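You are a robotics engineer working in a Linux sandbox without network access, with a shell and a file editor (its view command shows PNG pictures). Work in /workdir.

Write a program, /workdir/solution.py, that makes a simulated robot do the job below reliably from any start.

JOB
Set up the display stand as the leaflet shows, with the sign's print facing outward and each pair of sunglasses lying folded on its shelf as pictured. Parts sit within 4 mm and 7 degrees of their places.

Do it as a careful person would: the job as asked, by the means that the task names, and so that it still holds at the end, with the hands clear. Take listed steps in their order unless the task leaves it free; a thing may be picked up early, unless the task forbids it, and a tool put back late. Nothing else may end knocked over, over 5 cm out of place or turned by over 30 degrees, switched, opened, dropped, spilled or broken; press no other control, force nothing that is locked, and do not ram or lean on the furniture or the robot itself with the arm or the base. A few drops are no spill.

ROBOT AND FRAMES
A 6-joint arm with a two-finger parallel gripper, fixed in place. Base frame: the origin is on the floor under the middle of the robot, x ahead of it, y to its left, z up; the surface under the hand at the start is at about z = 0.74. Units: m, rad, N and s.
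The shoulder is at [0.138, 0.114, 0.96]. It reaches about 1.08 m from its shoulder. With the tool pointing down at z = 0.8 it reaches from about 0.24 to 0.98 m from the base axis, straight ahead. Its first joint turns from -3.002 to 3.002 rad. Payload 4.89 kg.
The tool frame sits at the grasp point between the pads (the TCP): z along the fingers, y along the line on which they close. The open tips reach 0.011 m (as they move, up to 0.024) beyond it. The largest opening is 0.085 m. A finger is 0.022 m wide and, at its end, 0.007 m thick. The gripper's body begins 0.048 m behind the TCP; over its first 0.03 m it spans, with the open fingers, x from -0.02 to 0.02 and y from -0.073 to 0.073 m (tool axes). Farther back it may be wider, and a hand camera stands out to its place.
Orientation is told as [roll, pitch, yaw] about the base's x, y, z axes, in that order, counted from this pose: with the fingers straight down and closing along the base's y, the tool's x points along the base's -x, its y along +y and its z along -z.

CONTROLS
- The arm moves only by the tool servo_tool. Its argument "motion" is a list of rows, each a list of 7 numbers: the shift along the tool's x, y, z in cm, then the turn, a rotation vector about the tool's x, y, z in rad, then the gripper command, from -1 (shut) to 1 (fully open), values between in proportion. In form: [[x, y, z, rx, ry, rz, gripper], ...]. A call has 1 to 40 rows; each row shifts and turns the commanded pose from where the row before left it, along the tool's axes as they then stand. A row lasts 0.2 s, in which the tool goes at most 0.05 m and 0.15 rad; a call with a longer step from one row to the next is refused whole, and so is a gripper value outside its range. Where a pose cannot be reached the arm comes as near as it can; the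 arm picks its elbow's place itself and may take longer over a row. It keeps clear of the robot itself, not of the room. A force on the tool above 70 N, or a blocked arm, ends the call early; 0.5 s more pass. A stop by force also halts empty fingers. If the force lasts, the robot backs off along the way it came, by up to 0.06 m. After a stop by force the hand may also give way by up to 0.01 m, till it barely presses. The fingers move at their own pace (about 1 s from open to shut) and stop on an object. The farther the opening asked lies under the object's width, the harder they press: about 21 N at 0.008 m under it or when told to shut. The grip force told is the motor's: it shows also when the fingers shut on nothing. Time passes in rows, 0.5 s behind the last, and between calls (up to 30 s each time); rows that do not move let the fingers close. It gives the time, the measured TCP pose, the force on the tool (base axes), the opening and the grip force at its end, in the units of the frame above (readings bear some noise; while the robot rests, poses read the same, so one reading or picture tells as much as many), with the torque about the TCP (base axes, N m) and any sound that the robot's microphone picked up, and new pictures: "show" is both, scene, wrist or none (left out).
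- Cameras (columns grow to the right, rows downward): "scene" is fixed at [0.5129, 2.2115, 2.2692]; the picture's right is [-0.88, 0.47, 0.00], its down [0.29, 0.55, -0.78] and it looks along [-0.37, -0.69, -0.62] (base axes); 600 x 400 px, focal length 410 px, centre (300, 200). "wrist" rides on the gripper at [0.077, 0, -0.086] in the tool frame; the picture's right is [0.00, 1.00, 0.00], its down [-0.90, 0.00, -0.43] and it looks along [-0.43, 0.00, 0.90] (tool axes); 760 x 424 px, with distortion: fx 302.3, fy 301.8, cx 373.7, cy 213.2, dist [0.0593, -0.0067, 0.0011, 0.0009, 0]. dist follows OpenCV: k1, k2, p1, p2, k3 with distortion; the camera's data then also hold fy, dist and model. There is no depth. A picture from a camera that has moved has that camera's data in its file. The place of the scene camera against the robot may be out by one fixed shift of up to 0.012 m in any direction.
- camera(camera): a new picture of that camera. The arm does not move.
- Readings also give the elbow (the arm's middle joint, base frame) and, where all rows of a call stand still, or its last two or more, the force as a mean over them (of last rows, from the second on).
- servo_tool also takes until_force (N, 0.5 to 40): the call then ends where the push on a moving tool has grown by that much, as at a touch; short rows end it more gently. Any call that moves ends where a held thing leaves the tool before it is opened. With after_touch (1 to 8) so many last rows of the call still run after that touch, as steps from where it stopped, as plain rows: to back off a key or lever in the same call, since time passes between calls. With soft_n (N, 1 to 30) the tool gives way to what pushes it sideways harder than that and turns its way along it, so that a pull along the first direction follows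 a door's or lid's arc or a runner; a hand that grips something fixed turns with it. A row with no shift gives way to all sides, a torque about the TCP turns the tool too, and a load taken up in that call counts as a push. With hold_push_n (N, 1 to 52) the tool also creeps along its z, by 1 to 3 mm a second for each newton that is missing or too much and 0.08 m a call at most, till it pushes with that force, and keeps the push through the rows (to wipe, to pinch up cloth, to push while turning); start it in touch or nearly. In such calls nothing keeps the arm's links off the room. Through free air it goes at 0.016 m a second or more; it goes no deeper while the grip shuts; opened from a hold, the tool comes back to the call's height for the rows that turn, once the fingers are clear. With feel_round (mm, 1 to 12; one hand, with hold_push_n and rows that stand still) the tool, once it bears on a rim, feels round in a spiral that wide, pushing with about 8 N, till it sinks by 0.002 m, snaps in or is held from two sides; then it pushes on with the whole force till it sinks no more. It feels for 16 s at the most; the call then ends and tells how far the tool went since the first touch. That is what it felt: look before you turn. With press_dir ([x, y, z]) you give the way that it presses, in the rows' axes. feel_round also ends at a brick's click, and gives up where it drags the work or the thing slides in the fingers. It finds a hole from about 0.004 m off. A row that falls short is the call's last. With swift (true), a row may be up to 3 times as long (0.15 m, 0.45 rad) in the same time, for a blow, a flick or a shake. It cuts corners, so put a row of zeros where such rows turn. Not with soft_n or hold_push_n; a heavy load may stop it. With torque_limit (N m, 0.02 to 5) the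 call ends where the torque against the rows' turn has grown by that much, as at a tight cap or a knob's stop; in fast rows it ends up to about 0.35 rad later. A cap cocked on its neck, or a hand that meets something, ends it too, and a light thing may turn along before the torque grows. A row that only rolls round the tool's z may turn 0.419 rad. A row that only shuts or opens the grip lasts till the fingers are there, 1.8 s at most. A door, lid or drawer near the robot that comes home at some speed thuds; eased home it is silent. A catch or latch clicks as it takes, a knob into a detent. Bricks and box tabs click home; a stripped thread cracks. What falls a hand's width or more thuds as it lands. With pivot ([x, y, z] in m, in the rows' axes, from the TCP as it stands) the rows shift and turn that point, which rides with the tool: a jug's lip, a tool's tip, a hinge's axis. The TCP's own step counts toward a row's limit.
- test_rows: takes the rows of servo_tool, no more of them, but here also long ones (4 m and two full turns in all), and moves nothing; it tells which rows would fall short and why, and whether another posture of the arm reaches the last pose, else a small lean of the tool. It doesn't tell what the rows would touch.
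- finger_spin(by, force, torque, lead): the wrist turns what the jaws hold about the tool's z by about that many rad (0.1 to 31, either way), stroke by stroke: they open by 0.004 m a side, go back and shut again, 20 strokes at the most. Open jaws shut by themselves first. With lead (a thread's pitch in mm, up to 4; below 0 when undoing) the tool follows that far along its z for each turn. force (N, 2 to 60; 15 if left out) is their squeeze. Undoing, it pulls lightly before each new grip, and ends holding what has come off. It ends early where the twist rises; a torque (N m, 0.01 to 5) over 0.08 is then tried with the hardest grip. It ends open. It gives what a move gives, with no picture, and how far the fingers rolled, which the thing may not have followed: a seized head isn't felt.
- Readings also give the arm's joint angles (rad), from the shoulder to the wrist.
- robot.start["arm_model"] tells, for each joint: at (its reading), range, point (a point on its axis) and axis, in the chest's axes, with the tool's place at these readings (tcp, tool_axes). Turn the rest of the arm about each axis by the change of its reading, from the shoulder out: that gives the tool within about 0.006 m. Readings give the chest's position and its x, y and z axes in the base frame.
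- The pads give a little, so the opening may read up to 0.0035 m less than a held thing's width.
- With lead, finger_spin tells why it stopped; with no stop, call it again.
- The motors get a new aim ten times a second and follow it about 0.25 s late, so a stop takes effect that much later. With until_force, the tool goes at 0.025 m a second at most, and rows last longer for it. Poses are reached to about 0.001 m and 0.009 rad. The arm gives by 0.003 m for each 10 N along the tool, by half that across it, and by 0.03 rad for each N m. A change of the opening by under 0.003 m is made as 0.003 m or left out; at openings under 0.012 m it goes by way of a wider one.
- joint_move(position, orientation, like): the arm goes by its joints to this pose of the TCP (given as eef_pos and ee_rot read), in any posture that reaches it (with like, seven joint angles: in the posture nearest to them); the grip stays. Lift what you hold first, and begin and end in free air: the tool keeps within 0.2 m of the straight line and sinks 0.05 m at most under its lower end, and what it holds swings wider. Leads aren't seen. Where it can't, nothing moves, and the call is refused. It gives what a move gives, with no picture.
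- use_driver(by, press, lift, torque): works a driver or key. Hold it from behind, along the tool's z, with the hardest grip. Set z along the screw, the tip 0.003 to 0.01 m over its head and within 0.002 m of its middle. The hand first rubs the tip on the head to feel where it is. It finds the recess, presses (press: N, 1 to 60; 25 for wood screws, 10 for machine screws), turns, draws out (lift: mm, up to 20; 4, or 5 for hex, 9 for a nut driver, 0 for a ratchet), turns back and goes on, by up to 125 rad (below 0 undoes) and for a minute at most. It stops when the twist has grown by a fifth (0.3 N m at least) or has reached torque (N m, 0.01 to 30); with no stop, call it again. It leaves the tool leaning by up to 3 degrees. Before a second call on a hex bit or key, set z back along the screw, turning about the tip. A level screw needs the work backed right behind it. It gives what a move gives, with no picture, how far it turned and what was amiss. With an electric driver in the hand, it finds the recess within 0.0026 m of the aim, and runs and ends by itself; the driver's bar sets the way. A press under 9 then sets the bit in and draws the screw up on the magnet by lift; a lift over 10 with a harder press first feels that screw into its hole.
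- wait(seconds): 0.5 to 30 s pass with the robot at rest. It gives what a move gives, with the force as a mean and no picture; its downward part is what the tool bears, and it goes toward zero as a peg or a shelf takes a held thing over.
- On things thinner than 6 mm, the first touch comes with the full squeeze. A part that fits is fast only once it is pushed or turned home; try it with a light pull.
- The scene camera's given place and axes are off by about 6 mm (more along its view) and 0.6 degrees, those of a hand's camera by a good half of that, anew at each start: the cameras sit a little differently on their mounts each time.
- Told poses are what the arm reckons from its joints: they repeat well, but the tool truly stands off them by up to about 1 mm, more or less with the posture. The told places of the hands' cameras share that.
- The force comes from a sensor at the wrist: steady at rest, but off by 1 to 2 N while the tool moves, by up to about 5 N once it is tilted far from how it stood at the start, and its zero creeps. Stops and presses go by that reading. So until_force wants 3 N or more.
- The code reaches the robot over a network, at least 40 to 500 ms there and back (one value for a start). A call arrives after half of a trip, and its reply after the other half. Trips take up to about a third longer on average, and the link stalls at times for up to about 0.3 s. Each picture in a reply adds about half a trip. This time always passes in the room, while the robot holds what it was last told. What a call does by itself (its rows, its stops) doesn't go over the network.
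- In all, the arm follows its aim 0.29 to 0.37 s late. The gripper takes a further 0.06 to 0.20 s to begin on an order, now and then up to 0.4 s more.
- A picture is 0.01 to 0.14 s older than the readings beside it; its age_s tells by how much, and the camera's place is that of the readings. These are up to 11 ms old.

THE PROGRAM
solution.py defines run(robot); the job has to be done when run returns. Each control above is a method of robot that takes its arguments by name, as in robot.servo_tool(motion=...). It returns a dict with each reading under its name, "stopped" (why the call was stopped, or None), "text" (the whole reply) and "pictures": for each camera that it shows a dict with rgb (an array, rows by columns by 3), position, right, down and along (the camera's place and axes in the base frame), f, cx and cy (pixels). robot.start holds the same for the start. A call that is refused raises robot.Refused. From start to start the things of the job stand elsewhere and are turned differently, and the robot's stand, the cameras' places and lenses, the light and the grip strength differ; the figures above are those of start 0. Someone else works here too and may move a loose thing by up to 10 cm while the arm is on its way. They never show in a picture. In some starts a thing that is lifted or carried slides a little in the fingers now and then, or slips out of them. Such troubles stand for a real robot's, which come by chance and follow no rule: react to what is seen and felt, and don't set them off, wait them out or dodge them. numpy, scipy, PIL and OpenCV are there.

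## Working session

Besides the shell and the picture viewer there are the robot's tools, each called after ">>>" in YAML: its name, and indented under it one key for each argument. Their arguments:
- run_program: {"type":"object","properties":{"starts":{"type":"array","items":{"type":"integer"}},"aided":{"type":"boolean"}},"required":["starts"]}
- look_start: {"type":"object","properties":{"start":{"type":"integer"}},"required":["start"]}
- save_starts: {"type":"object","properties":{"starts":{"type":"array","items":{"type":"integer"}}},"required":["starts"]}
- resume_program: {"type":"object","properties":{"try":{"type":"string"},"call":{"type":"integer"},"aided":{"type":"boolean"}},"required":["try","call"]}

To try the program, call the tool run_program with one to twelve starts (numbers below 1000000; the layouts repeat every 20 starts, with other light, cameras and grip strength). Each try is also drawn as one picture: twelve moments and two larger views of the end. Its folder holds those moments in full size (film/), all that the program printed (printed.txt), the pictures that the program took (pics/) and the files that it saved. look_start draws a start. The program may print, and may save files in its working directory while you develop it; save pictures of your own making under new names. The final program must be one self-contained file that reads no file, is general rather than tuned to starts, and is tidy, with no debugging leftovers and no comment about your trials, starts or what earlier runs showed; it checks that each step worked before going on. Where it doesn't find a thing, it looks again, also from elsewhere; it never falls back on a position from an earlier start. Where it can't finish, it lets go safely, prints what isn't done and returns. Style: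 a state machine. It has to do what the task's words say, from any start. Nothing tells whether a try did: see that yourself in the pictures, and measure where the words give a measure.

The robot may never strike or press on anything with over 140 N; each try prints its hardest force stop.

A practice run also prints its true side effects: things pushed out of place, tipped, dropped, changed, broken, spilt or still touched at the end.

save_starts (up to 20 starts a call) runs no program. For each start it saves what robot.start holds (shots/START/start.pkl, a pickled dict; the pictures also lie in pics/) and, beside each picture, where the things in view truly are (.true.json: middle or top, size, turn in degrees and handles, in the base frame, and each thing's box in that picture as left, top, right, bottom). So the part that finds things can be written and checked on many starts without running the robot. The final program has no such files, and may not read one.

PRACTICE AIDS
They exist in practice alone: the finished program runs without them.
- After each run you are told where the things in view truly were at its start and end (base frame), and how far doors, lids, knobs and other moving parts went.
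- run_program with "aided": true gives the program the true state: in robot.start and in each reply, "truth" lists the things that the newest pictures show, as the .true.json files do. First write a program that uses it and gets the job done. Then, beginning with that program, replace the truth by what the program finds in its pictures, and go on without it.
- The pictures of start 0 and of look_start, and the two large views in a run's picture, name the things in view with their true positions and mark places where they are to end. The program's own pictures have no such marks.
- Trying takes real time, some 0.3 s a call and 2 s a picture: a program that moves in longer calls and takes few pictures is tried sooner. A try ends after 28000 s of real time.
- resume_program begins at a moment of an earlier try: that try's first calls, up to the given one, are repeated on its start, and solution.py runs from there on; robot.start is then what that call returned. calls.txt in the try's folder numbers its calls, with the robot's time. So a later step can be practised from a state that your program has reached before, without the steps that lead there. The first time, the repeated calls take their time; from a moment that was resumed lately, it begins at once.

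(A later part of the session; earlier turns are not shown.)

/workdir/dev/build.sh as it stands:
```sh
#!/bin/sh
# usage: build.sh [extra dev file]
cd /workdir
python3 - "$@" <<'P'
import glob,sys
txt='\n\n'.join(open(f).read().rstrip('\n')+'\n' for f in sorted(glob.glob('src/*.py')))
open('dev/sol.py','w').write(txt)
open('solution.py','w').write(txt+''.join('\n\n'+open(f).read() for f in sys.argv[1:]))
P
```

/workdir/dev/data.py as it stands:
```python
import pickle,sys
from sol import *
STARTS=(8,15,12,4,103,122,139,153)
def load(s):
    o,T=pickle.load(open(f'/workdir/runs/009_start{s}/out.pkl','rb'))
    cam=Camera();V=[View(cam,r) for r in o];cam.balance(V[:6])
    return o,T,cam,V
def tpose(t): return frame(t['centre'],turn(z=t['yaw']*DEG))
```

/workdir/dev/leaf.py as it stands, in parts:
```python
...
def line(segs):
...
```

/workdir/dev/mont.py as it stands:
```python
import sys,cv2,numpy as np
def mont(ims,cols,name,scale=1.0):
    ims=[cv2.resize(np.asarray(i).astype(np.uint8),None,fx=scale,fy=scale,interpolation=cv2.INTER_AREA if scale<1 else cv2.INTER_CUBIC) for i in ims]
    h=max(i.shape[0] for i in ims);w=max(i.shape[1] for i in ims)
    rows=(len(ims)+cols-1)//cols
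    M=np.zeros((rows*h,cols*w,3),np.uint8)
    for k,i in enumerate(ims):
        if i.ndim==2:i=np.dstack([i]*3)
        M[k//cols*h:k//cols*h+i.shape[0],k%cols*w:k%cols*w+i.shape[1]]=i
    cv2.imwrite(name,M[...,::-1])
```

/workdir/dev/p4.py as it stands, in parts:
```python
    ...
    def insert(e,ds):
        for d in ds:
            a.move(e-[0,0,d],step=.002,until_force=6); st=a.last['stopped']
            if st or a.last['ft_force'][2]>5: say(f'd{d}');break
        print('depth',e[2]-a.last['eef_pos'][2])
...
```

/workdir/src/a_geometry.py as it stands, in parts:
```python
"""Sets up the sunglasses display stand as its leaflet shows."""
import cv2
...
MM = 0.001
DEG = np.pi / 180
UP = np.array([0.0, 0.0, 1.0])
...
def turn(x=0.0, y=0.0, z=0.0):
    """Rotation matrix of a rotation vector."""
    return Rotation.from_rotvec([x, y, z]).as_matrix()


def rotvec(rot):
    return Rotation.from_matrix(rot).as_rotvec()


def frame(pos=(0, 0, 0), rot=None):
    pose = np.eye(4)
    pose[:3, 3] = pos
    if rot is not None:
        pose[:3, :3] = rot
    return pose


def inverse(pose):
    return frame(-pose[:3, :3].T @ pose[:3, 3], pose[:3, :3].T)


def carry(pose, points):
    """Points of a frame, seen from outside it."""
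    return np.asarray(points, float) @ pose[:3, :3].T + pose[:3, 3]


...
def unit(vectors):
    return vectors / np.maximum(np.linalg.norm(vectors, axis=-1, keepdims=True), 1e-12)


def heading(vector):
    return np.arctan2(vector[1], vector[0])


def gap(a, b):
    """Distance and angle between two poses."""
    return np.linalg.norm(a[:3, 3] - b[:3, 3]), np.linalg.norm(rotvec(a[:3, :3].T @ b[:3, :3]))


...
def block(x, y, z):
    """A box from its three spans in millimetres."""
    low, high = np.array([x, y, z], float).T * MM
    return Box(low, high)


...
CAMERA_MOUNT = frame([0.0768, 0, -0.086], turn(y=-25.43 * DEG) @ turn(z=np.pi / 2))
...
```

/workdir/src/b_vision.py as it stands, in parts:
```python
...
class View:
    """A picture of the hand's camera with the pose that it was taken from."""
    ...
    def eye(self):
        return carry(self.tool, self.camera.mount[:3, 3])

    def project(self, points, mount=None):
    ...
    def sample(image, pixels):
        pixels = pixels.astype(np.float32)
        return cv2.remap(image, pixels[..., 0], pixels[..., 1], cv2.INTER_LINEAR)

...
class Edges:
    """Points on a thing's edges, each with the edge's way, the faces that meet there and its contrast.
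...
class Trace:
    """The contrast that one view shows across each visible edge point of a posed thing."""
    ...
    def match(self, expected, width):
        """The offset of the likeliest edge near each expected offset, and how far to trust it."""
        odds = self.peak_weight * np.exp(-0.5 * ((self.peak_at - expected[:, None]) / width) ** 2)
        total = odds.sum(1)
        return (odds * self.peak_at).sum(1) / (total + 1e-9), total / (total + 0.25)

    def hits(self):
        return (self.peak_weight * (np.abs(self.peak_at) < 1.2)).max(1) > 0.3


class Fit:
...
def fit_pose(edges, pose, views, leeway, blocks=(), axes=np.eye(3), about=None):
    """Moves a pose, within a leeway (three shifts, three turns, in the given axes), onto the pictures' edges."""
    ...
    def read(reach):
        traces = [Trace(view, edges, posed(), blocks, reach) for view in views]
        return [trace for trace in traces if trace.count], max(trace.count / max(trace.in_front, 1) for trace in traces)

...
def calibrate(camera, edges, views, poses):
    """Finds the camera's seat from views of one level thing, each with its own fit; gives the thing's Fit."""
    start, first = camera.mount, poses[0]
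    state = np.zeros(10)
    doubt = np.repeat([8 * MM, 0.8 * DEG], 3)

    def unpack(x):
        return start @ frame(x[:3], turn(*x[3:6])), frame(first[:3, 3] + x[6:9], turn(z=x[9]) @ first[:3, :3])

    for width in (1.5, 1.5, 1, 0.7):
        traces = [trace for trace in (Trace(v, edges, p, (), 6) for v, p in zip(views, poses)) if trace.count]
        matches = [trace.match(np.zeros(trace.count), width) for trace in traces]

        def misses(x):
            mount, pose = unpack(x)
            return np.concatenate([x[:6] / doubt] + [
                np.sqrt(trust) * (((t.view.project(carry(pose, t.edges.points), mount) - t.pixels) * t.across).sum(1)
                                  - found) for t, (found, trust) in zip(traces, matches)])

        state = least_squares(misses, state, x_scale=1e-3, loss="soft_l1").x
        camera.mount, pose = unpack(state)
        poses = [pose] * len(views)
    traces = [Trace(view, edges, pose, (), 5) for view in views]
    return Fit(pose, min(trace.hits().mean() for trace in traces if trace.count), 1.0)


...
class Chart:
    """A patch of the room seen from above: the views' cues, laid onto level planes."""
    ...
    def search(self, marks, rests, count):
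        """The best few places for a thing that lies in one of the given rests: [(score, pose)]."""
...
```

View /workdir/dev/a.png

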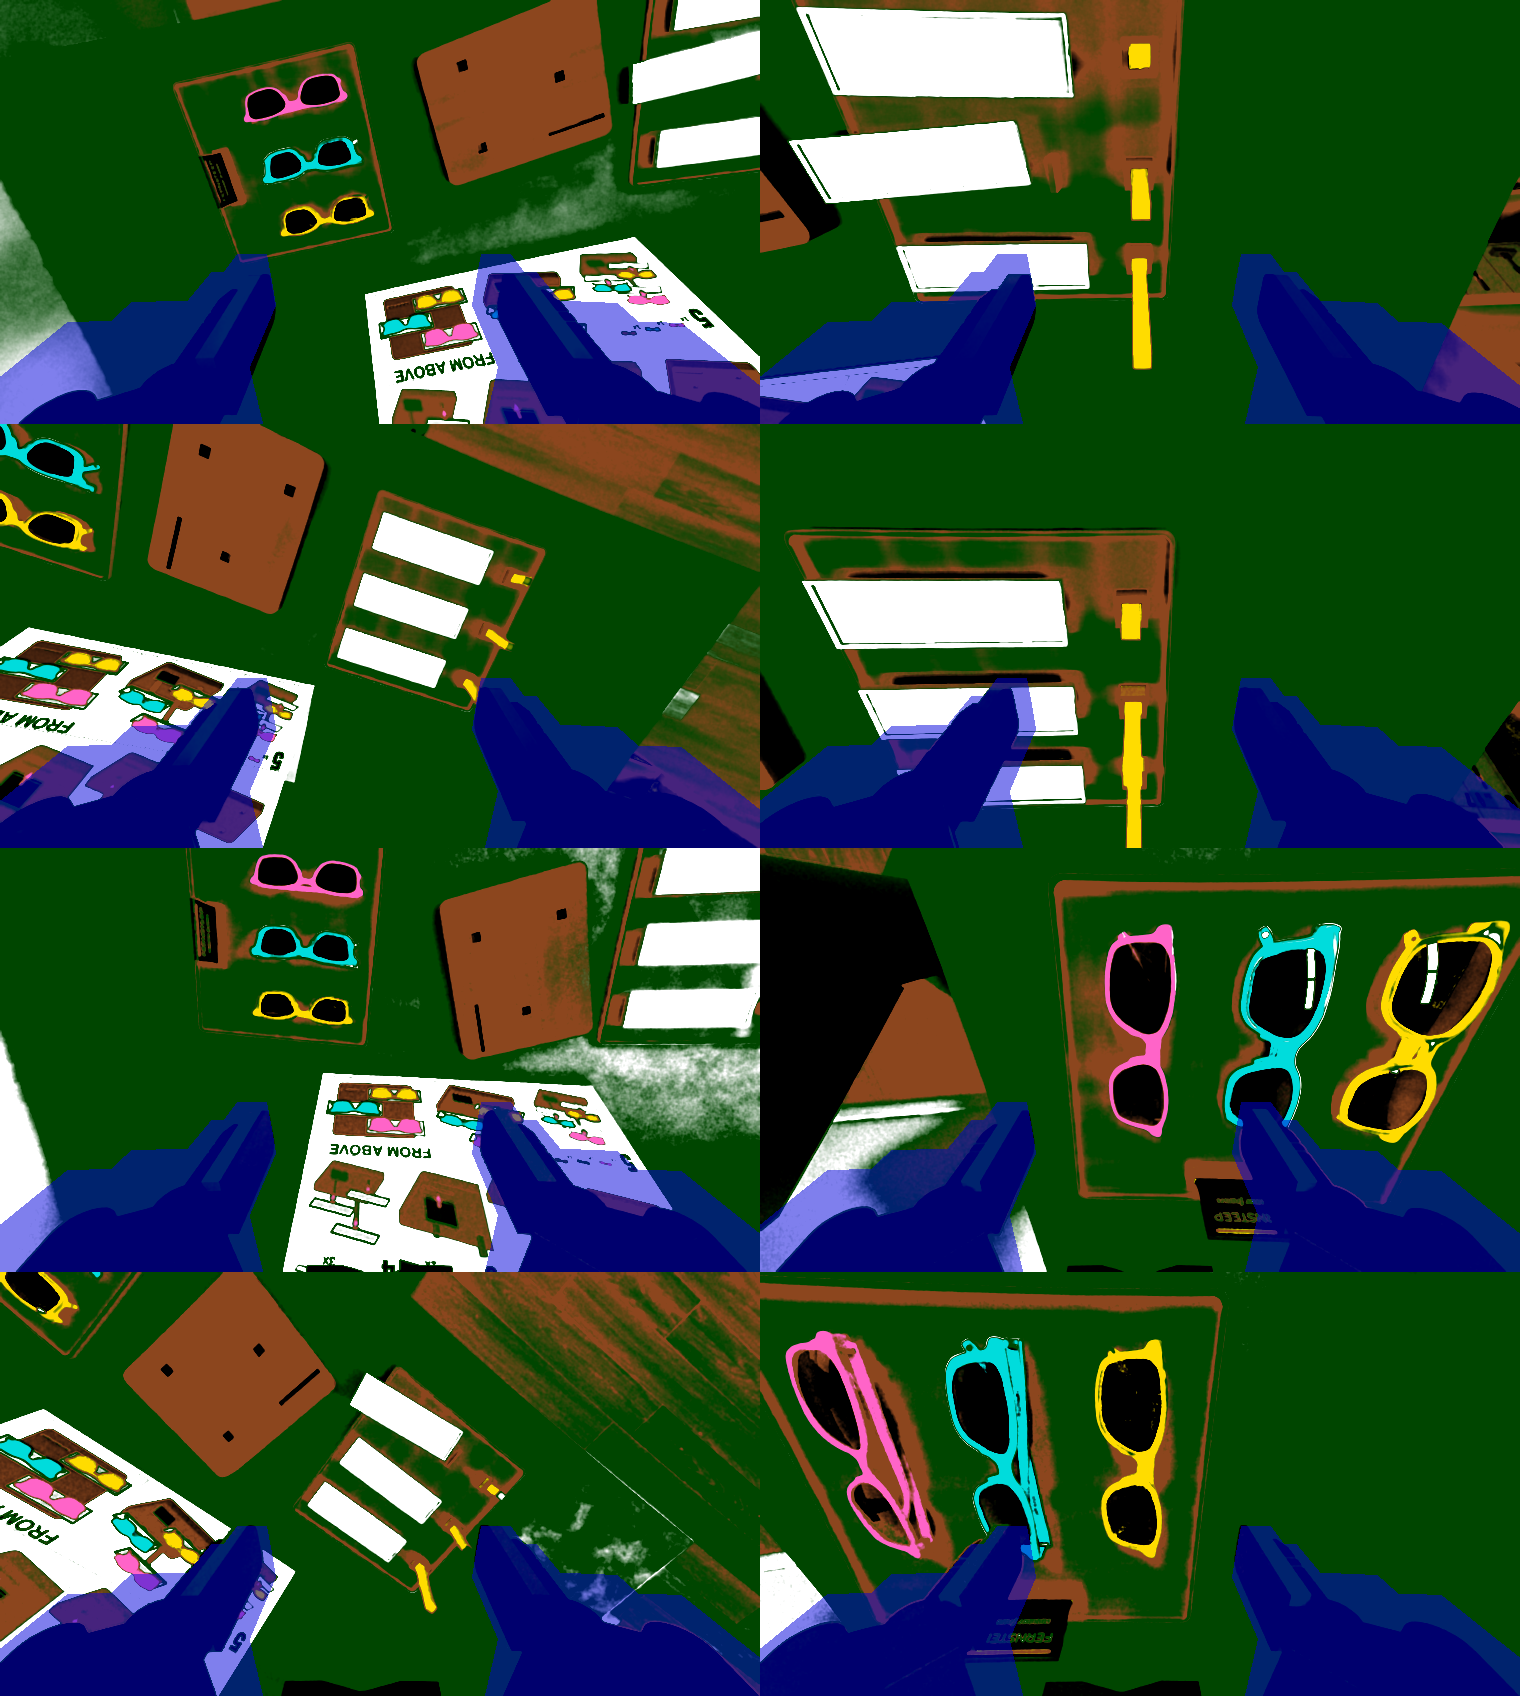

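```bash
cd /workdir && cat > src/c_models.py <<'E'
# ---------------------------------------------------------------- the parts

TABLE = 0.74
TRAY_FLOOR = 0.745


def spots(xs, ys, zs):
    """A grid of points, from millimetres."""
    return np.array([[x, y, z] for x in xs for y in ys for z in zs], float) * MM


def loop_edges(corners, step, hollow=False, shade=0):
    """The upper edge of a wall that runs anticlockwise through the corners (millimetres)."""
    corners = np.asarray(corners, float) * MM
    points, ways = [], []
    for a, b in zip(corners, np.roll(corners, -1, 0)):
        count = max(1, round(np.linalg.norm(b - a) / step))
        points += [a + (b - a) * (i + 0.5) / count for i in range(count)]
        ways += [unit(b - a)] * count
    return Edges(points, ways, UP, unit(np.cross(ways, UP)) * (-1 if hollow else 1), shade)


def oblong(x, y, z, length, width, radius=0):
    """Corners of a level oblong, which may be rounded."""
    corners = []
    for quarter, (i, j) in enumerate(((1, 1), (-1, 1), (-1, -1), (1, -1))):
        for angle in (np.linspace(0, 1, 4 if radius else 1) + quarter) * np.pi / 2:
            corners.append([x + i * (length / 2 - radius) + radius * np.cos(angle),
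                            y + j * (width / 2 - radius) + radius * np.sin(angle), z])
    return corners


def box_edges(box, step, shade=0, margin=1.5 * MM):
    """The outline of a block."""
    parts = []
    for axis in range(3):
        a, b = (axis + 1) % 3, (axis + 2) % 3
        span = box.high[axis] - box.low[axis] - 2 * margin
        count = max(3, round(span / step))
        for i in (-1, 1):
            for j in (-1, 1):
                points = np.tile((box.low + box.high) / 2, (count, 1))
                points[:, axis] += np.linspace(-span / 2, span / 2, count)
                points[:, [a, b]] += (box.high - box.low)[[a, b]] * [i / 2, j / 2]
                parts.append(Edges(points, np.eye(3)[axis], i * np.eye(3)[a], j * np.eye(3)[b], shade, True))
    return sum(parts[1:], parts[0])


def spins(height, twins, step, lean=np.eye(3)):
    """Poses at one height for all turns about the vertical that differ for a thing with so many like sides."""
    return [frame([0, 0, height], turn(z=angle) @ lean) for angle in np.arange(0, 2 * np.pi / twins - 1e-6, step)]


class Base:
    name = "base"
    HOLES = {"short": (-56, -50), "medium": (56, 4), "tall": (-56, 58)}
    SLOT = (66, -62)
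    TOP = 14
    DEPTH = 20

    def __init__(self):
        self.boxes = [block((-110, 110), (-90, 90), (-14, 14))]
        self.edges = loop_edges(oblong(0, 0, self.TOP, 219.5, 179.5, 12), 12 * MM)
        self.edges += loop_edges(oblong(*self.SLOT, self.TOP, 71.5, 6.2), 6 * MM, True, 1)
        for hole in self.HOLES.values():
            self.edges += loop_edges(oblong(*hole, self.TOP, 13, 13), 4 * MM, True, 1)
        around = np.concatenate([spots((-122, 122), range(-75, 76, 30), [-6]),
                                 spots(range(-90, 91, 30), (-102, 102), [-6])])
        holes = np.concatenate([spots([x], [y], [self.TOP]) for x, y in self.HOLES.values()]
                               + [spots((40, 66, 92), [self.SLOT[1]], [self.TOP])])
        self.marks = [("walnut", spots((-100, -70, -30, 10, 40, 70, 100), (-80, -30, 25, 80), [self.TOP])),
                      ("not walnut", around), ("dark", holes)]
        self.rests = spins(TABLE + self.TOP * MM, 1, 4 * DEG)
E
dev/build.sh; cat > dev/t_base.py <<'E'
from data import *
import time
B=Base()
res={}
for s in STARTS:
    o,T,cam,V=load(s)
    t=tpose(T['walnut display base'])
    t0=time.time()
    ch=Chart(V[:1],[.5,-.1],.5,.004)
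    f0=ch.search(B.marks,B.rests,2)
    t1=time.time()
    ch=Chart(V[:6],[.5,-.1],.6,.004)
    f=ch.search(B.marks,B.rests,3)
    t2=time.time()
    print(s,'start only',[(round(a,2),np.round((p[:2,3]-t[:2,3])*1e3),round(gap(p,t)[1]/DEG)) for a,p in f0],round(t1-t0,1))
    print('   survey',[(round(a,2),np.round((p[:2,3]-t[:2,3])*1e3),round(gap(p,t)[1]/DEG)) for a,p in f],round(t2-t1,1))
    fits=[fit_pose(B.edges,f[0][1],[v],[.01,.01,.006,.01,.01,.06]) for v in V[6:11]]
    print('   ',[(round(x.quality,2),round(x.shown,2)) for x in fits],round(time.time()-t2,1))
    F=calibrate(cam,B.edges,V[6:11],[x.pose for x in fits])
    d=inverse(CAMERA_MOUNT)@cam.mount
    print('    cal',round(F.quality,2),((F.pose[:3,3]-t[:3,3])*1e3).round(1),(rotvec(F.pose[:3,:3]@t[:3,:3].T)/DEG).round(2),'mount',((cam.mount-CAMERA_MOUNT)[:3,3]*1e3).round(1),(rotvec(d[:3,:3])/DEG).round(2),round(time.time()-t2,1))
    fits=[fit_pose(B.edges,F.pose,[v],[.003,.003,0,0,0,.02]) for v in V[:11]]
    print('    ',[((x.pose[:2,3]-F.pose[:2,3])*1e3).round(1).tolist() for x in fits])
    res[s]=(cam.mount,F.pose)
pickle.dump(res,open('dev/cal.pkl','wb'))
E
python3 dev/t_base.py
```

```text
8 start only [(0.85, array([7., 7.]), 0), (0.7, array([ -5., -13.]), 180)] 0.1
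   survey [(0.92, array([7., 3.]), 0), (0.64, array([ -5., -17.]), 180), (0.62, array([635., 495.]), 172)] 0.3
    [(np.float64(0.99), 0.89), (np.float64(0.99), 1.0), (np.float64(0.98), 0.85), (np.float64(0.96), 1.0), (np.float64(0.95), 0.94)] 0.1
    cal 0.92 [-0.3 -0.7 -0. ] [-0.15 -0.06  0.25] mount [ 0.3 -4.6  5.7] [-0.01 -0.    0.13] 0.2
     [[-0.6, 0.0], [-1.2, -0.7], [-0.6, -1.0], [0.3, -0.2], [1.6, 0.2], [1.3, 0.6], [-0.1, 0.0], [0.0, -0.1], [0.0, -0.1], [0.1, 0.1], [-0.1, 0.1]]
15 start only [(0.62, array([37., 16.]), 173), (0.61, array([17., 36.]), 173)] 0.1
   survey [(0.88, array([-3.,  0.]), 1), (0.61, array([581., 488.]), 35), (0.59, array([605., 500.]), 19)] 0.3
    [(np.float64(1.0), 1.0), (np.float64(0.98), 0.92), (np.float64(0.96), 0.95), (np.float64(0.98), 0.91), (np.float64(0.99), 0.95)] 0.1
    cal 0.95 [ 0.4 -0.3 -0.2] [ 0.22 -0.09 -0.09] mount [-1.5  4.1  1.8] [-0.35 -0.22  0.58] 0.2
     [[-1.6, 1.9], [1.3, -1.2], [1.7, -0.7], [0.4, 0.4], [-0.5, 1.0], [-1.0, 1.6], [0.1, -0.1], [-0.0, 0.1], [0.1, -0.1], [-0.1, 0.1], [0.1, -0.2]]
12 start only [(0.77, array([-5., -0.]), 1), (0.66, array([-29., -40.]), 179)] 0.1
   survey [(0.91, array([-5.,  4.]), 1), (0.59, array([-21.,  12.]), 179), (0.59, array([-493.,   96.]), 95)] 0.3
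    [(np.float64(0.98), 1.0), (np.float64(0.98), 0.92), (np.float64(0.98), 0.95), (np.float64(0.99), 0.92), (np.float64(1.0), 0.96)] 0.1
    cal 0.96 [0.1 0.3 0.2] [ 0.25  0.22 -0.48] mount [ 1.1 -0.8 -3.6] [-0.29 -0.09  0.11] 0.2
     [[-1.4, -0.2], [-1.2, 0.4], [-0.3, 0.3], [-1.0, 0.0], [-0.1, 0.1], [0.1, 0.2], [0.1, -0.1], [-0.0, 0.0], [-0.0, 0.1], [-0.2, 0.1], [0.1, -0.1]]
4 start only [(0.92, array([-4.,  2.]), 3), (0.61, array([  4., -14.]), 3)] 0.1
   survey [(0.91, array([-8.,  2.]), 1), (0.63, array([ 468., -242.]), 11), (0.61, array([-24.,  -6.]), 21)] 0.3
    [(np.float64(0.93), 0.98), (np.float64(0.96), 1.0), (np.float64(1.0), 0.92), (np.float64(0.98), 1.0), (np.float64(0.96), 0.98)] 0.1
    cal 0.94 [-0.4  0.6 -0.1] [0.18 0.13 0.02] mount [-4.3  2.5 -2.4] [-0.19 -0.07  0.02] 0.2
     [[0.3, -0.3], [-0.6, 2.0], [-0.3, 1.2], [-0.4, 0.9], [-0.2, 0.0], [0.4, -0.6], [0.0, -0.1], [-0.1, 0.1], [0.1, -0.2], [0.0, 0.0], [0.0, 0.0]]
103 start only [(0.91, array([-3.,  0.]), 1), (0.67, array([393., 148.]), 109)] 0.1
   survey [(0.97, array([-3.,  0.]), 1), (0.66, array([605., 168.]), 51), (0.65, array([605., 184.]), 51)] 0.3
    [(np.float64(0.98), 1.0), (np.float64(0.97), 0.99), (np.float64(0.99), 0.95), (np.float64(0.98), 0.99), (np.float64(0.98), 0.95)] 0.1
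    cal 0.96 [-0.  -0.1  0. ] [ 0.26  0.19 -0.93] mount [ 1.7  1.3 -8.9] [-0.36 -0.06  0.75] 0.2
     [[-2.2, 0.3], [3.3, 3.2], [1.4, 3.0], [-1.3, 1.8], [-2.5, 0.0], [-4.4, -1.4], [-0.1, -0.1], [0.2, -0.1], [0.0, 0.2], [0.1, 0.2], [-0.2, -0.1]]
122 start only [(0.92, array([1., 1.]), 2), (0.59, array([25.,  5.]), 2)] 0.1
   survey [(0.85, array([5., 1.]), 2), (0.6, array([-207., -239.]), 174), (0.59, array([-203., -219.]), 14)] 0.3
    [(np.float64(0.91), 0.98), (np.float64(0.97), 0.99), (np.float64(0.94), 0.94), (np.float64(0.99), 0.99), (np.float64(0.96), 0.95)] 0.1
    cal 0.89 [ 0.2  0.1 -0.3] [-0.11  0.06  0.28] mount [ 1.7 -3.2 -0.5] [-0.09  0.35 -0.2 ] 0.2
     [[0.3, 0.5], [-0.3, 1.5], [-0.6, 0.9], [-0.1, 0.6], [-0.1, 0.9], [1.0, 1.8], [0.1, -0.1], [-0.0, 0.1], [-0.0, 0.1], [-0.1, 0.0], [0.1, -0.0]]
139 start only [(0.77, array([4., 1.]), 0), (0.57, array([ 20., -11.]), 92)] 0.1
   survey [(0.79, array([4., 1.]), 0), (0.59, array([ 472., -207.]), 128), (0.58, array([540., 525.]), 152)] 0.3
    [(np.float64(0.99), 0.97), (np.float64(0.98), 0.98), (np.float64(0.98), 0.95), (np.float64(0.99), 1.0), (np.float64(0.97), 0.98)] 0.1
    cal 0.91 [ 0.9 -0.3  0.8] [-0.21 -0.13  0.09] mount [ 4.3 -0.5 -8.1] [-0.02  0.02  0.01] 0.2
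     [[-1.0, 1.6], [1.3, -2.3], [1.4, -1.3], [0.4, -0.1], [-1.5, 0.7], [-2.9, 0.5], [0.1, -0.1], [0.0, 0.2], [0.0, -0.1], [-0.1, 0.2], [0.1, -0.3]]
153 start only [(0.65, array([-13., -16.]), 174), (0.64, array([7., 0.]), 2)] 0.1
   survey [(0.73, array([7., 0.]), 2), (0.63, array([-381.,   76.]), 42), (0.62, array([-333.,  168.]), 114)] 0.3
    [(np.float64(0.99), 1.0), (np.float64(0.97), 0.9), (np.float64(0.98), 0.94), (np.float64(1.0), 0.92), (np.float64(0.98), 0.9)] 0.1
    cal 0.9 [-0.8  0.1 -1.4] [ 0.11 -0.13  0.06] mount [ 8.2 -1.5 -0.2] [ 0.   -0.19  0.08] 0.2
     [[1.9, 0.8], [0.7, -0.0], [1.2, 0.4], [0.5, -0.1], [0.6, 0.2], [-0.6, 0.5], [0.0, -0.1], [-0.1, 0.2], [0.3, -0.3], [0.1, 0.1], [-0.0, -0.0]]
```

```bash
cd /workdir && cat > dev/t_base.py <<'E'
from data import *
import time
B=Base()
res={}
for s in STARTS:
    o,T,cam,V=load(s)
    t=tpose(T['walnut display base'])
    p=o[0]['pictures']['wrist']; told=inverse(V[0].tool)@frame(p['position'],np.array([p['right'],p['down'],p['along']]).T)
    print(s,'told',((told-CAMERA_MOUNT)[:3,3]*1e3).round(1),(rotvec(CAMERA_MOUNT[:3,:3].T@told[:3,:3])/DEG).round(2),p['f'],p['cx'],p['cy'],np.round(p['dist'],3))
    ch=Chart(V[:6],[.5,-.1],.6,.004)
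    f=ch.search(B.marks,B.rests,3)
    fits=[fit_pose(B.edges,f[0][1],[v],[.01,.01,.006,.01,.01,.06]) for v in V[:11]]
    print('   ',[(float(round(x.quality,2)),round(x.shown,2)) for x in fits])
    use=[i for i in range(11) if fits[i].quality>.7 and fits[i].shown>.4]
    F=calibrate(cam,B.edges,[V[i] for i in use],[fits[i].pose for i in use])
    d=inverse(CAMERA_MOUNT)@cam.mount
    print('    cal',round(F.quality,2),((F.pose[:3,3]-t[:3,3])*1e3).round(1),(rotvec(F.pose[:3,:3]@t[:3,:3].T)/DEG).round(2),'mount',((cam.mount-CAMERA_MOUNT)[:3,3]*1e3).round(1),(rotvec(d[:3,:3])/DEG).round(2))
    fits=[fit_pose(B.edges,F.pose,[v],[.003,.003,0,0,0,.02]) for v in V[:11]]
    print('    ',[((x.pose[:2,3]-F.pose[:2,3])*1e3).round(1).tolist() for x in fits])
    res[s]=(cam.mount,F.pose)
pickle.dump(res,open('dev/cal.pkl','wb'))
E
python3 - <<'E'
p='/workdir/src/b_vision.py';s=open(p).read()
s=s.replace("""    start, first = camera.mount, poses[0]
""","""    start, first = camera.mount, frame(poses[-1][:3, 3], turn(z=heading(poses[-1][:, 0])))
""")
open(p,'w').write(s)
E
dev/build.sh; python3 dev/t_base.py
```

```text
8 told [-1.2 -0.4 -0.4] [-0.06 -0.03 -0.01] 302.3 373.7 213.2 [ 0.059 -0.007  0.001  0.001  0.   ]
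    [(0.99, 0.83), (1.0, 0.48), (1.0, 0.94), (1.0, 1.0), (0.95, 0.93), (1.0, 0.6), (0.99, 0.89), (0.99, 1.0), (0.98, 0.85), (0.96, 1.0), (0.95, 0.94)]
    cal 0.92 [-0.3 -0.7  0.2] [0.   0.   0.12] mount [-0.2 -4.5  4.8] [ 0.17 -0.05  0.24]
     [[-0.7, -0.2], [-0.2, -0.5], [-0.3, -0.5], [-0.2, 0.4], [0.5, 0.3], [-0.1, 0.3], [-0.1, 0.0], [0.1, -0.0], [0.1, -0.1], [0.3, 0.1], [-0.1, 0.1]]
15 told [ 0.6  1.2 -0.3] [-0.01 -0.07 -0.05] 302.3 373.7 213.2 [ 0.059 -0.007  0.001  0.001  0.   ]
    [(1.0, 0.31), (1.0, 0.5), (1.0, 0.88), (1.0, 1.0), (1.0, 0.89), (1.0, 0.36), (1.0, 1.0), (0.98, 0.92), (0.96, 0.95), (0.98, 0.91), (0.99, 0.95)]
    cal 0.94 [ 0.5 -0.3 -0.3] [0.   0.   0.23] mount [-1.6  4.   2. ] [-0.34 -0.19  0.29]
     [[0.1, 0.6], [-0.5, 0.3], [0.5, -0.2], [0.0, -0.0], [-0.0, -0.1], [0.5, -0.0], [0.1, -0.1], [-0.0, 0.1], [0.1, -0.1], [-0.2, 0.2], [0.1, -0.2]]
12 told [-0.8 -0.7 -0.4] [-0.02 -0.11  0.11] 302.3 373.7 213.2 [ 0.059 -0.007  0.001  0.001  0.   ]
    [(0.97, 0.72), (1.0, 0.61), (0.98, 1.0), (1.0, 1.0), (1.0, 1.0), (0.98, 0.47), (0.98, 1.0), (0.98, 0.92), (0.98, 0.95), (0.99, 0.92), (1.0, 0.96)]
    cal 0.96 [ 0.   0.4 -0.1] [ 0.    0.   -0.53] mount [ 1.4 -0.8 -3.4] [-0.37 -0.08  0.18]
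     [[-0.3, -0.4], [-0.5, -0.1], [0.2, 0.1], [-0.6, -0.0], [0.1, 0.1], [0.0, 0.3], [0.2, -0.1], [0.0, 0.0], [0.1, 0.1], [-0.2, 0.0], [0.2, -0.1]]
4 told [-0.8  0.4 -0.1] [-0.04  0.04  0.02] 302.3 373.7 213.2 [ 0.059 -0.007  0.001  0.001  0.   ]
    [(1.0, 0.95), (1.0, 0.45), (0.98, 0.96), (0.99, 1.0), (0.99, 0.95), (0.99, 0.56), (0.93, 0.98), (0.96, 1.0), (1.0, 0.92), (0.98, 1.0), (0.96, 0.98)]
    cal 0.94 [-0.4  0.7 -0.3] [ 0.    0.   -0.16] mount [-3.5  2.9 -1.8] [-0.39 -0.16  0.15]
     [[0.3, -0.2], [-0.5, 0.2], [0.3, 0.2], [0.1, 0.5], [-0.1, 0.1], [-0.0, -0.3], [0.0, -0.3], [-0.2, 0.1], [-0.1, -0.0], [0.0, -0.0], [-0.0, 0.1]]
103 told [ 0.2 -1.5 -0.2] [-0.05 -0.01  0.09] 302.3 373.7 213.2 [ 0.059 -0.007  0.001  0.001  0.   ]
    [(0.98, 0.98), (1.0, 0.3), (1.0, 0.6), (1.0, 0.67), (1.0, 0.5), (0.98, 0.39), (0.98, 1.0), (0.97, 0.99), (0.99, 0.95), (0.98, 0.99), (0.98, 0.95)]
    cal 0.92 [ 0.  -0.1 -0.6] [ 0.    0.   -0.26] mount [ 2.4  0.9 -7.8] [-0.53  0.03  0.1 ]
     [[-0.1, -0.0], [-0.7, 0.3], [0.2, 0.5], [-0.1, 0.1], [0.6, -0.4], [0.3, 0.1], [-0.1, 0.0], [0.2, -0.1], [0.0, 0.0], [0.0, 0.1], [-0.1, -0.1]]
122 told [-0.  -1.5 -0.4] [-0.06 -0.13 -0.  ] 302.3 373.7 213.2 [ 0.059 -0.007  0.001  0.001  0.   ]
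    [(0.99, 1.0), (0.99, 0.64), (0.96, 0.94), (0.95, 1.0), (1.0, 0.91), (1.0, 0.57), (0.91, 0.98), (0.97, 0.99), (0.94, 0.94), (0.99, 0.99), (0.96, 0.95)]
    cal 0.88 [ 0.1  0.1 -0.2] [0.   0.   0.14] mount [ 1.9 -1.8 -0.7] [-0.11  0.08 -0.08]
     [[0.1, -0.1], [-0.3, -0.2], [-0.3, -0.1], [-0.1, 0.2], [-0.7, 0.1], [0.5, 0.3], [0.2, -0.2], [0.1, 0.1], [0.1, 0.1], [-0.0, -0.0], [0.2, -0.0]]
139 told [ 1.3  0.5 -0.5] [ 0.02  0.02 -0.06] 302.3 373.7 213.2 [ 0.059 -0.007  0.001  0.001  0.   ]
    [(1.0, 0.64), (0.98, 0.49), (1.0, 1.0), (0.99, 1.0), (1.0, 1.0), (1.0, 0.65), (0.99, 0.97), (0.98, 0.98), (0.98, 0.95), (0.99, 1.0), (0.97, 0.98)]
    cal 0.91 [ 0.9 -0.3  0.8] [0.   0.   0.53] mount [ 4.  -1.3 -8.4] [ 0.06  0.19 -0.4 ]
     [[-0.1, 0.2], [-0.5, 0.3], [0.1, -0.2], [0.2, -0.1], [-0.2, 0.2], [-0.1, 0.1], [0.2, 0.1], [0.1, 0.2], [0.0, -0.3], [-0.1, 0.2], [0.1, -0.3]]
153 told [ 0.9  0.4 -0.5] [-0.01 -0.11  0.02] 302.3 373.7 213.2 [ 0.059 -0.007  0.001  0.001  0.   ]
    [(1.0, 0.44), (0.99, 0.53), (1.0, 1.0), (0.98, 1.0), (1.0, 1.0), (0.99, 0.67), (0.99, 1.0), (0.97, 0.9), (0.98, 0.94), (1.0, 0.92), (0.98, 0.9)]
    cal 0.9 [-0.7  0.1 -1.2] [0.   0.   0.16] mount [ 7.8 -1.2 -0.3] [ 0.07 -0.25 -0.  ]
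     [[0.7, 0.4], [-0.4, 0.2], [0.5, 0.4], [0.1, -0.2], [0.5, -0.1], [-0.3, -0.3], [-0.1, -0.2], [-0.2, 0.2], [0.3, -0.3], [-0.0, 0.1], [-0.1, -0.0]]
```

```bash
cd /workdir && cat >> dev/data.py <<'E'
CAL=pickle.load(open('/workdir/dev/cal.pkl','rb'))
def loadc(s):
    o,T,cam,V=load(s);cam.mount=CAL[s][0]
    for v in V:v.cues.clear()
    return o,T,cam,V
def ortho(v,pose,z,w,h,px=6):
    x,y=np.meshgrid(np.arange(-w*px,w*px)/px,-np.arange(-h*px,h*px)/px)
    P=carry(pose,np.stack([x,y,np.full_like(x,z)],-1)*MM)
    return View.sample(v.img,v.project(P))
def draw(v,edges,pose,blocks=(),img=None,scale=2,col=(0,255,0)):
    if img is None: img=cv2.resize(v.img,None,fx=scale,fy=scale,interpolation=cv2.INTER_CUBIC).clip(0,255).astype(np.uint8)
    t=Trace(v,edges,pose,blocks,5)
    if t.count:
        for p,h in zip(t.pixels,t.hits()):
            cv2.circle(img,tuple(np.rint(((p+.5)*scale-.5)*8).astype(int).tolist()),10,col if h else (255,0,0),-1,cv2.LINE_AA,3)
    return img
E
python3 - <<'E'
import sys;sys.path.insert(0,'dev')
from data import *
from mont import mont
ims=[]
for s in (8,4):
  o,T,cam,V=loadc(s)
  for c in('pink','teal','yellow'):
    n=c+' sunglasses';i=[r['tag'] for r in o].index(n)
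    im=ortho(V[i],tpose(T[n]),7,80,30,5).copy()
    for x in range(-80,81,10): cv2.line(im,(400+x*5,0),(400+x*5,8),(255,0,0))
    cv2.line(im,(400,0),(400,300),(255,0,0));cv2.line(im,(0,150),(800,150),(255,0,0))
    ims.append(im)
mont([ims[i] for i in (0,3,1,4,2,5)],2,'dev/a.png')
E
```

```text
(no output)
```

View /workdir/dev/a.png

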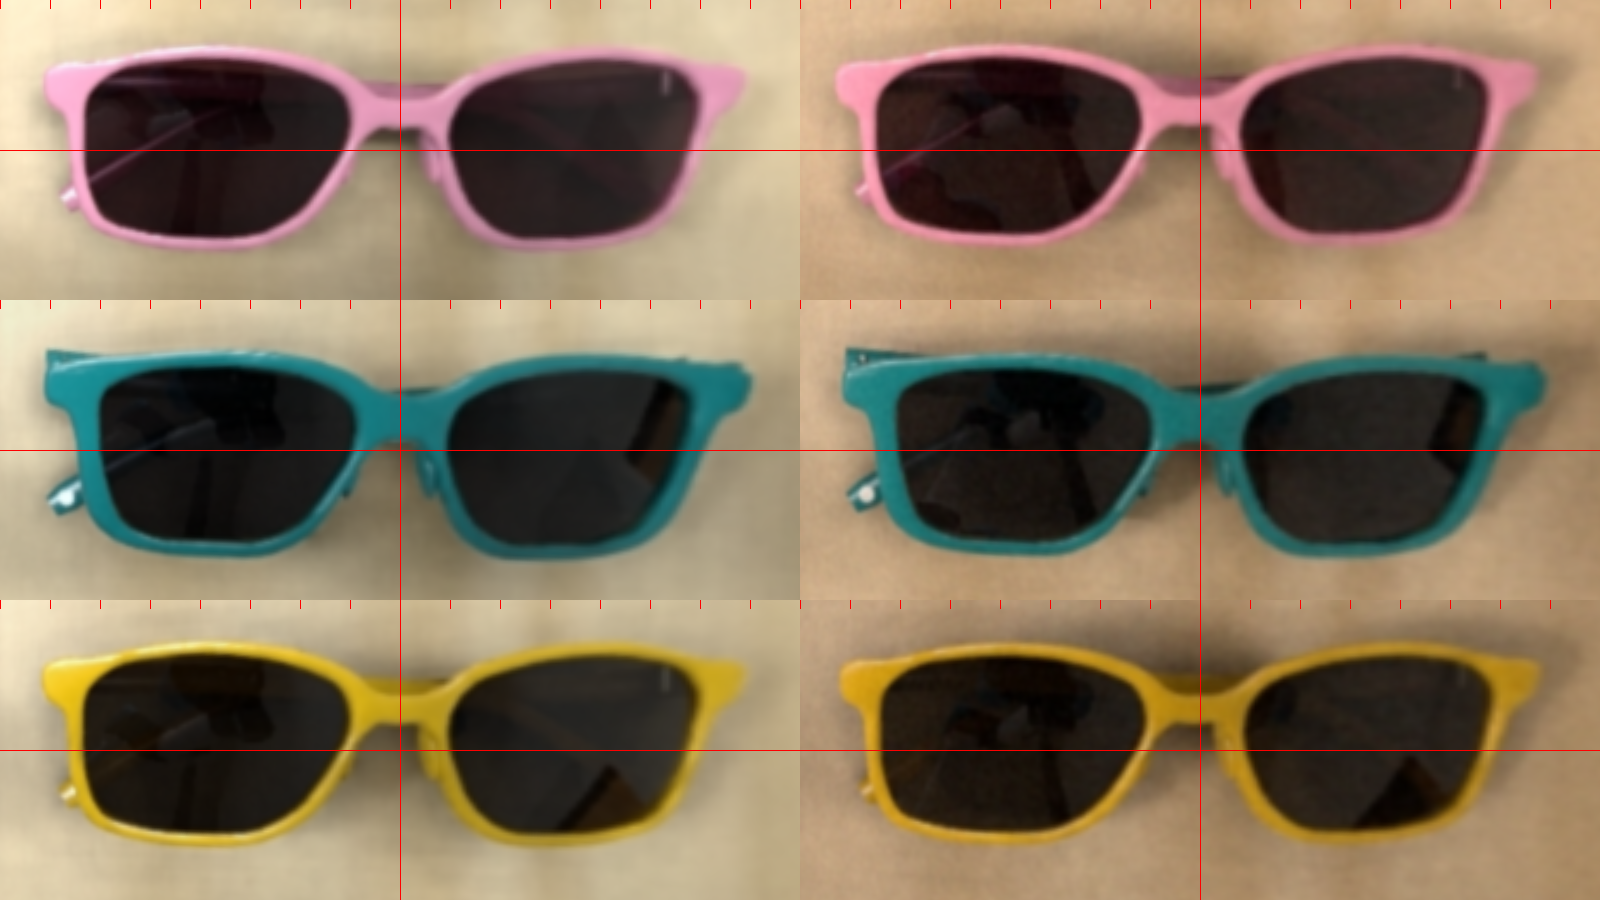

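```bash
cd /workdir && cat > dev/rec_gl.py <<'E'
from data import *
N=16
ang=np.arange(N)*2*np.pi/N
def lens(p):
    r=p[:N]; x=36+r*np.cos(ang)*1.4; y=1+r*np.sin(ang)
    z=p[N]+p[N+1]*(x-36)/25+p[N+2]*((x-36)/25)**2+p[N+3]*y/20+p[N+4]*(y/20)**2
    return np.stack([x,y,z],1)
def edges(p):
    L=lens(p); M=(L*[-1,1,1])[::-1]
    return loop_edges(L,1,True,1)+loop_edges(M,1,True,1)
def pts(p):
    return edges(p).points
D={s:loadc(s) for s in STARTS}
for model,names in (('A',('pink','yellow')),('B',('teal',))):
    items=[(s,c) for s in STARTS for c in names]
    p=np.r_[np.full(N,18.5),7,-2,-1,0,0]
    q=np.zeros((len(items),3))
    def pose(k,q):
        s,c=items[k];t=tpose(D[s][1][c+' sunglasses']);t[2,3]=.763 if model=='A' else .765
        return t@frame([q[k,0]*MM,q[k,1]*MM,0],turn(z=q[k,2]*DEG))
    for it,w in enumerate((4,4,3,2,1.5,1,1)):
        E=edges(p); obs=[]
        for k,(s,c) in enumerate(items):
            for v in D[s][3]:
                if np.linalg.norm(v.eye-pose(k,q)[:3,3])>.42: continue
                E2=Edges(E.points,E.ways,E.faces,E.others,np.ones(2*N),False)
                t=Trace(v,E2,pose(k,q),(),10)
                if t.count<6: continue
                idx=np.array([np.argmin(np.linalg.norm(E.points-x,axis=1)) for x in t.edges.points])
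                f,tr=t.match(np.zeros(t.count),w)
                obs.append((k,v,t,idx,f,tr))
        def res(x):
            P=pts(x[:N+5]);qq=x[N+5:].reshape(-1,3);poses=[pose(k,qq) for k in range(len(items))]
            r=[np.sqrt(tr)*(((v.project(carry(poses[k],P[idx]))-t.pixels)*t.across).sum(1)-f) for k,v,t,idx,f,tr in obs]
            rr=x[:N];return np.concatenate(r+[qq.ravel()/.3,(rr*2-np.roll(rr,1)-np.roll(rr,-1))*.3])
        x=least_squares(res,np.r_[p,q.ravel()],loss='soft_l1',f_scale=.5,max_nfev=8)
        p=x.x[:N+5];q=x.x[N+5:].reshape(-1,3)
        print(model,it,len(obs),np.sqrt(np.mean(x.fun**2)).round(2),p[N:].round(1),q.std(0).round(2),q.mean(0).round(2))
    print(np.round(lens(p),1).tolist())
E
python3 dev/rec_gl.py
```

```text
A 0 92 1.63 [ 1.6 -1.9  0.8  4.1  3.2] [0.37 0.36 0.15] [-0.23  0.08 -0.06]
A 1 94 0.82 [ 3.4 -1.8 -1.3  6.4 -0.6] [0.47 0.44 0.24] [-0.28  0.04 -0.09]
A 2 94 0.65 [ 3.1 -1.8 -1.2  6.7 -0.5] [0.49 0.44 0.28] [-0.32 -0.01 -0.1 ]
A 3 94 0.59 [ 2.9 -1.8 -1.1  6.6 -0.1] [0.51 0.43 0.29] [-0.34 -0.   -0.12]
A 4 94 0.59 [ 2.8 -1.9 -1.   6.5  0. ] [0.51 0.43 0.29] [-0.33  0.01 -0.12]
A 5 94 0.54 [ 2.7 -1.9 -1.   6.5  0.2] [0.5  0.42 0.29] [-0.32  0.02 -0.12]
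A 6 94 0.54 [ 2.7 -1.9 -1.   6.5  0.3] [0.5  0.42 0.29] [-0.31  0.02 -0.12]
[[62.7, 1.0, -0.2], [63.8, 9.2, 2.4], [58.4, 17.0, 5.9], [45.8, 17.9, 7.8], [36.0, 18.9, 9.0], [26.8, 16.8, 8.9], [16.6, 14.9, 8.6], [9.3, 8.9, 6.6], [10.8, 1.0, 4.0], [13.5, -5.7, 1.8], [17.9, -11.9, -0.2], [25.2, -17.7, -2.2], [36.0, -18.1, -3.0], [46.9, -17.7, -3.9], [58.2, -14.9, -4.5], [63.1, -7.0, -2.8]]
B 0 50 1.15 [ 3.1 -1.5  1.6  4.1  2.1] [0.26 0.24 0.17] [-0.23  0.05 -0.09]
B 1 50 0.68 [ 6.  -1.6 -1.3  5.6 -1. ] [0.4  0.39 0.25] [-0.23  0.16 -0.15]
B 2 50 0.61 [ 8.  -1.8 -3.2  5.9 -2.5] [0.44 0.42 0.26] [-0.21 -0.01 -0.16]
B 3 50 0.59 [ 8.4 -2.  -3.8  6.  -2.3] [0.45 0.43 0.26] [-0.19 -0.14 -0.18]
B 4 50 0.59 [ 7.9 -2.2 -3.7  6.1 -1.4] [0.43 0.43 0.24] [-0.16 -0.1  -0.14]
B 5 50 0.6 [ 7.  -2.3 -3.3  6.4 -0.5] [0.42 0.45 0.22] [-0.18 -0.08 -0.06]
B 6 50 0.6 [ 6.7 -2.3 -3.   6.6 -0.4] [0.42 0.45 0.22] [-0.2  -0.12 -0.  ]
[[59.8, 1.0, 2.2], [60.2, 8.2, 4.3], [57.2, 16.2, 7.7], [45.1, 16.6, 10.7], [36.0, 17.9, 12.3], [27.3, 16.0, 12.1], [17.7, 14.1, 11.2], [9.5, 8.9, 8.5], [9.0, 1.0, 6.0], [12.0, -6.1, 4.0], [16.3, -13.1, 2.1], [24.0, -19.8, 0.1], [36.0, -19.0, 0.0], [48.0, -19.8, -2.0], [56.0, -13.3, -1.6], [58.3, -5.6, 0.4]]
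```

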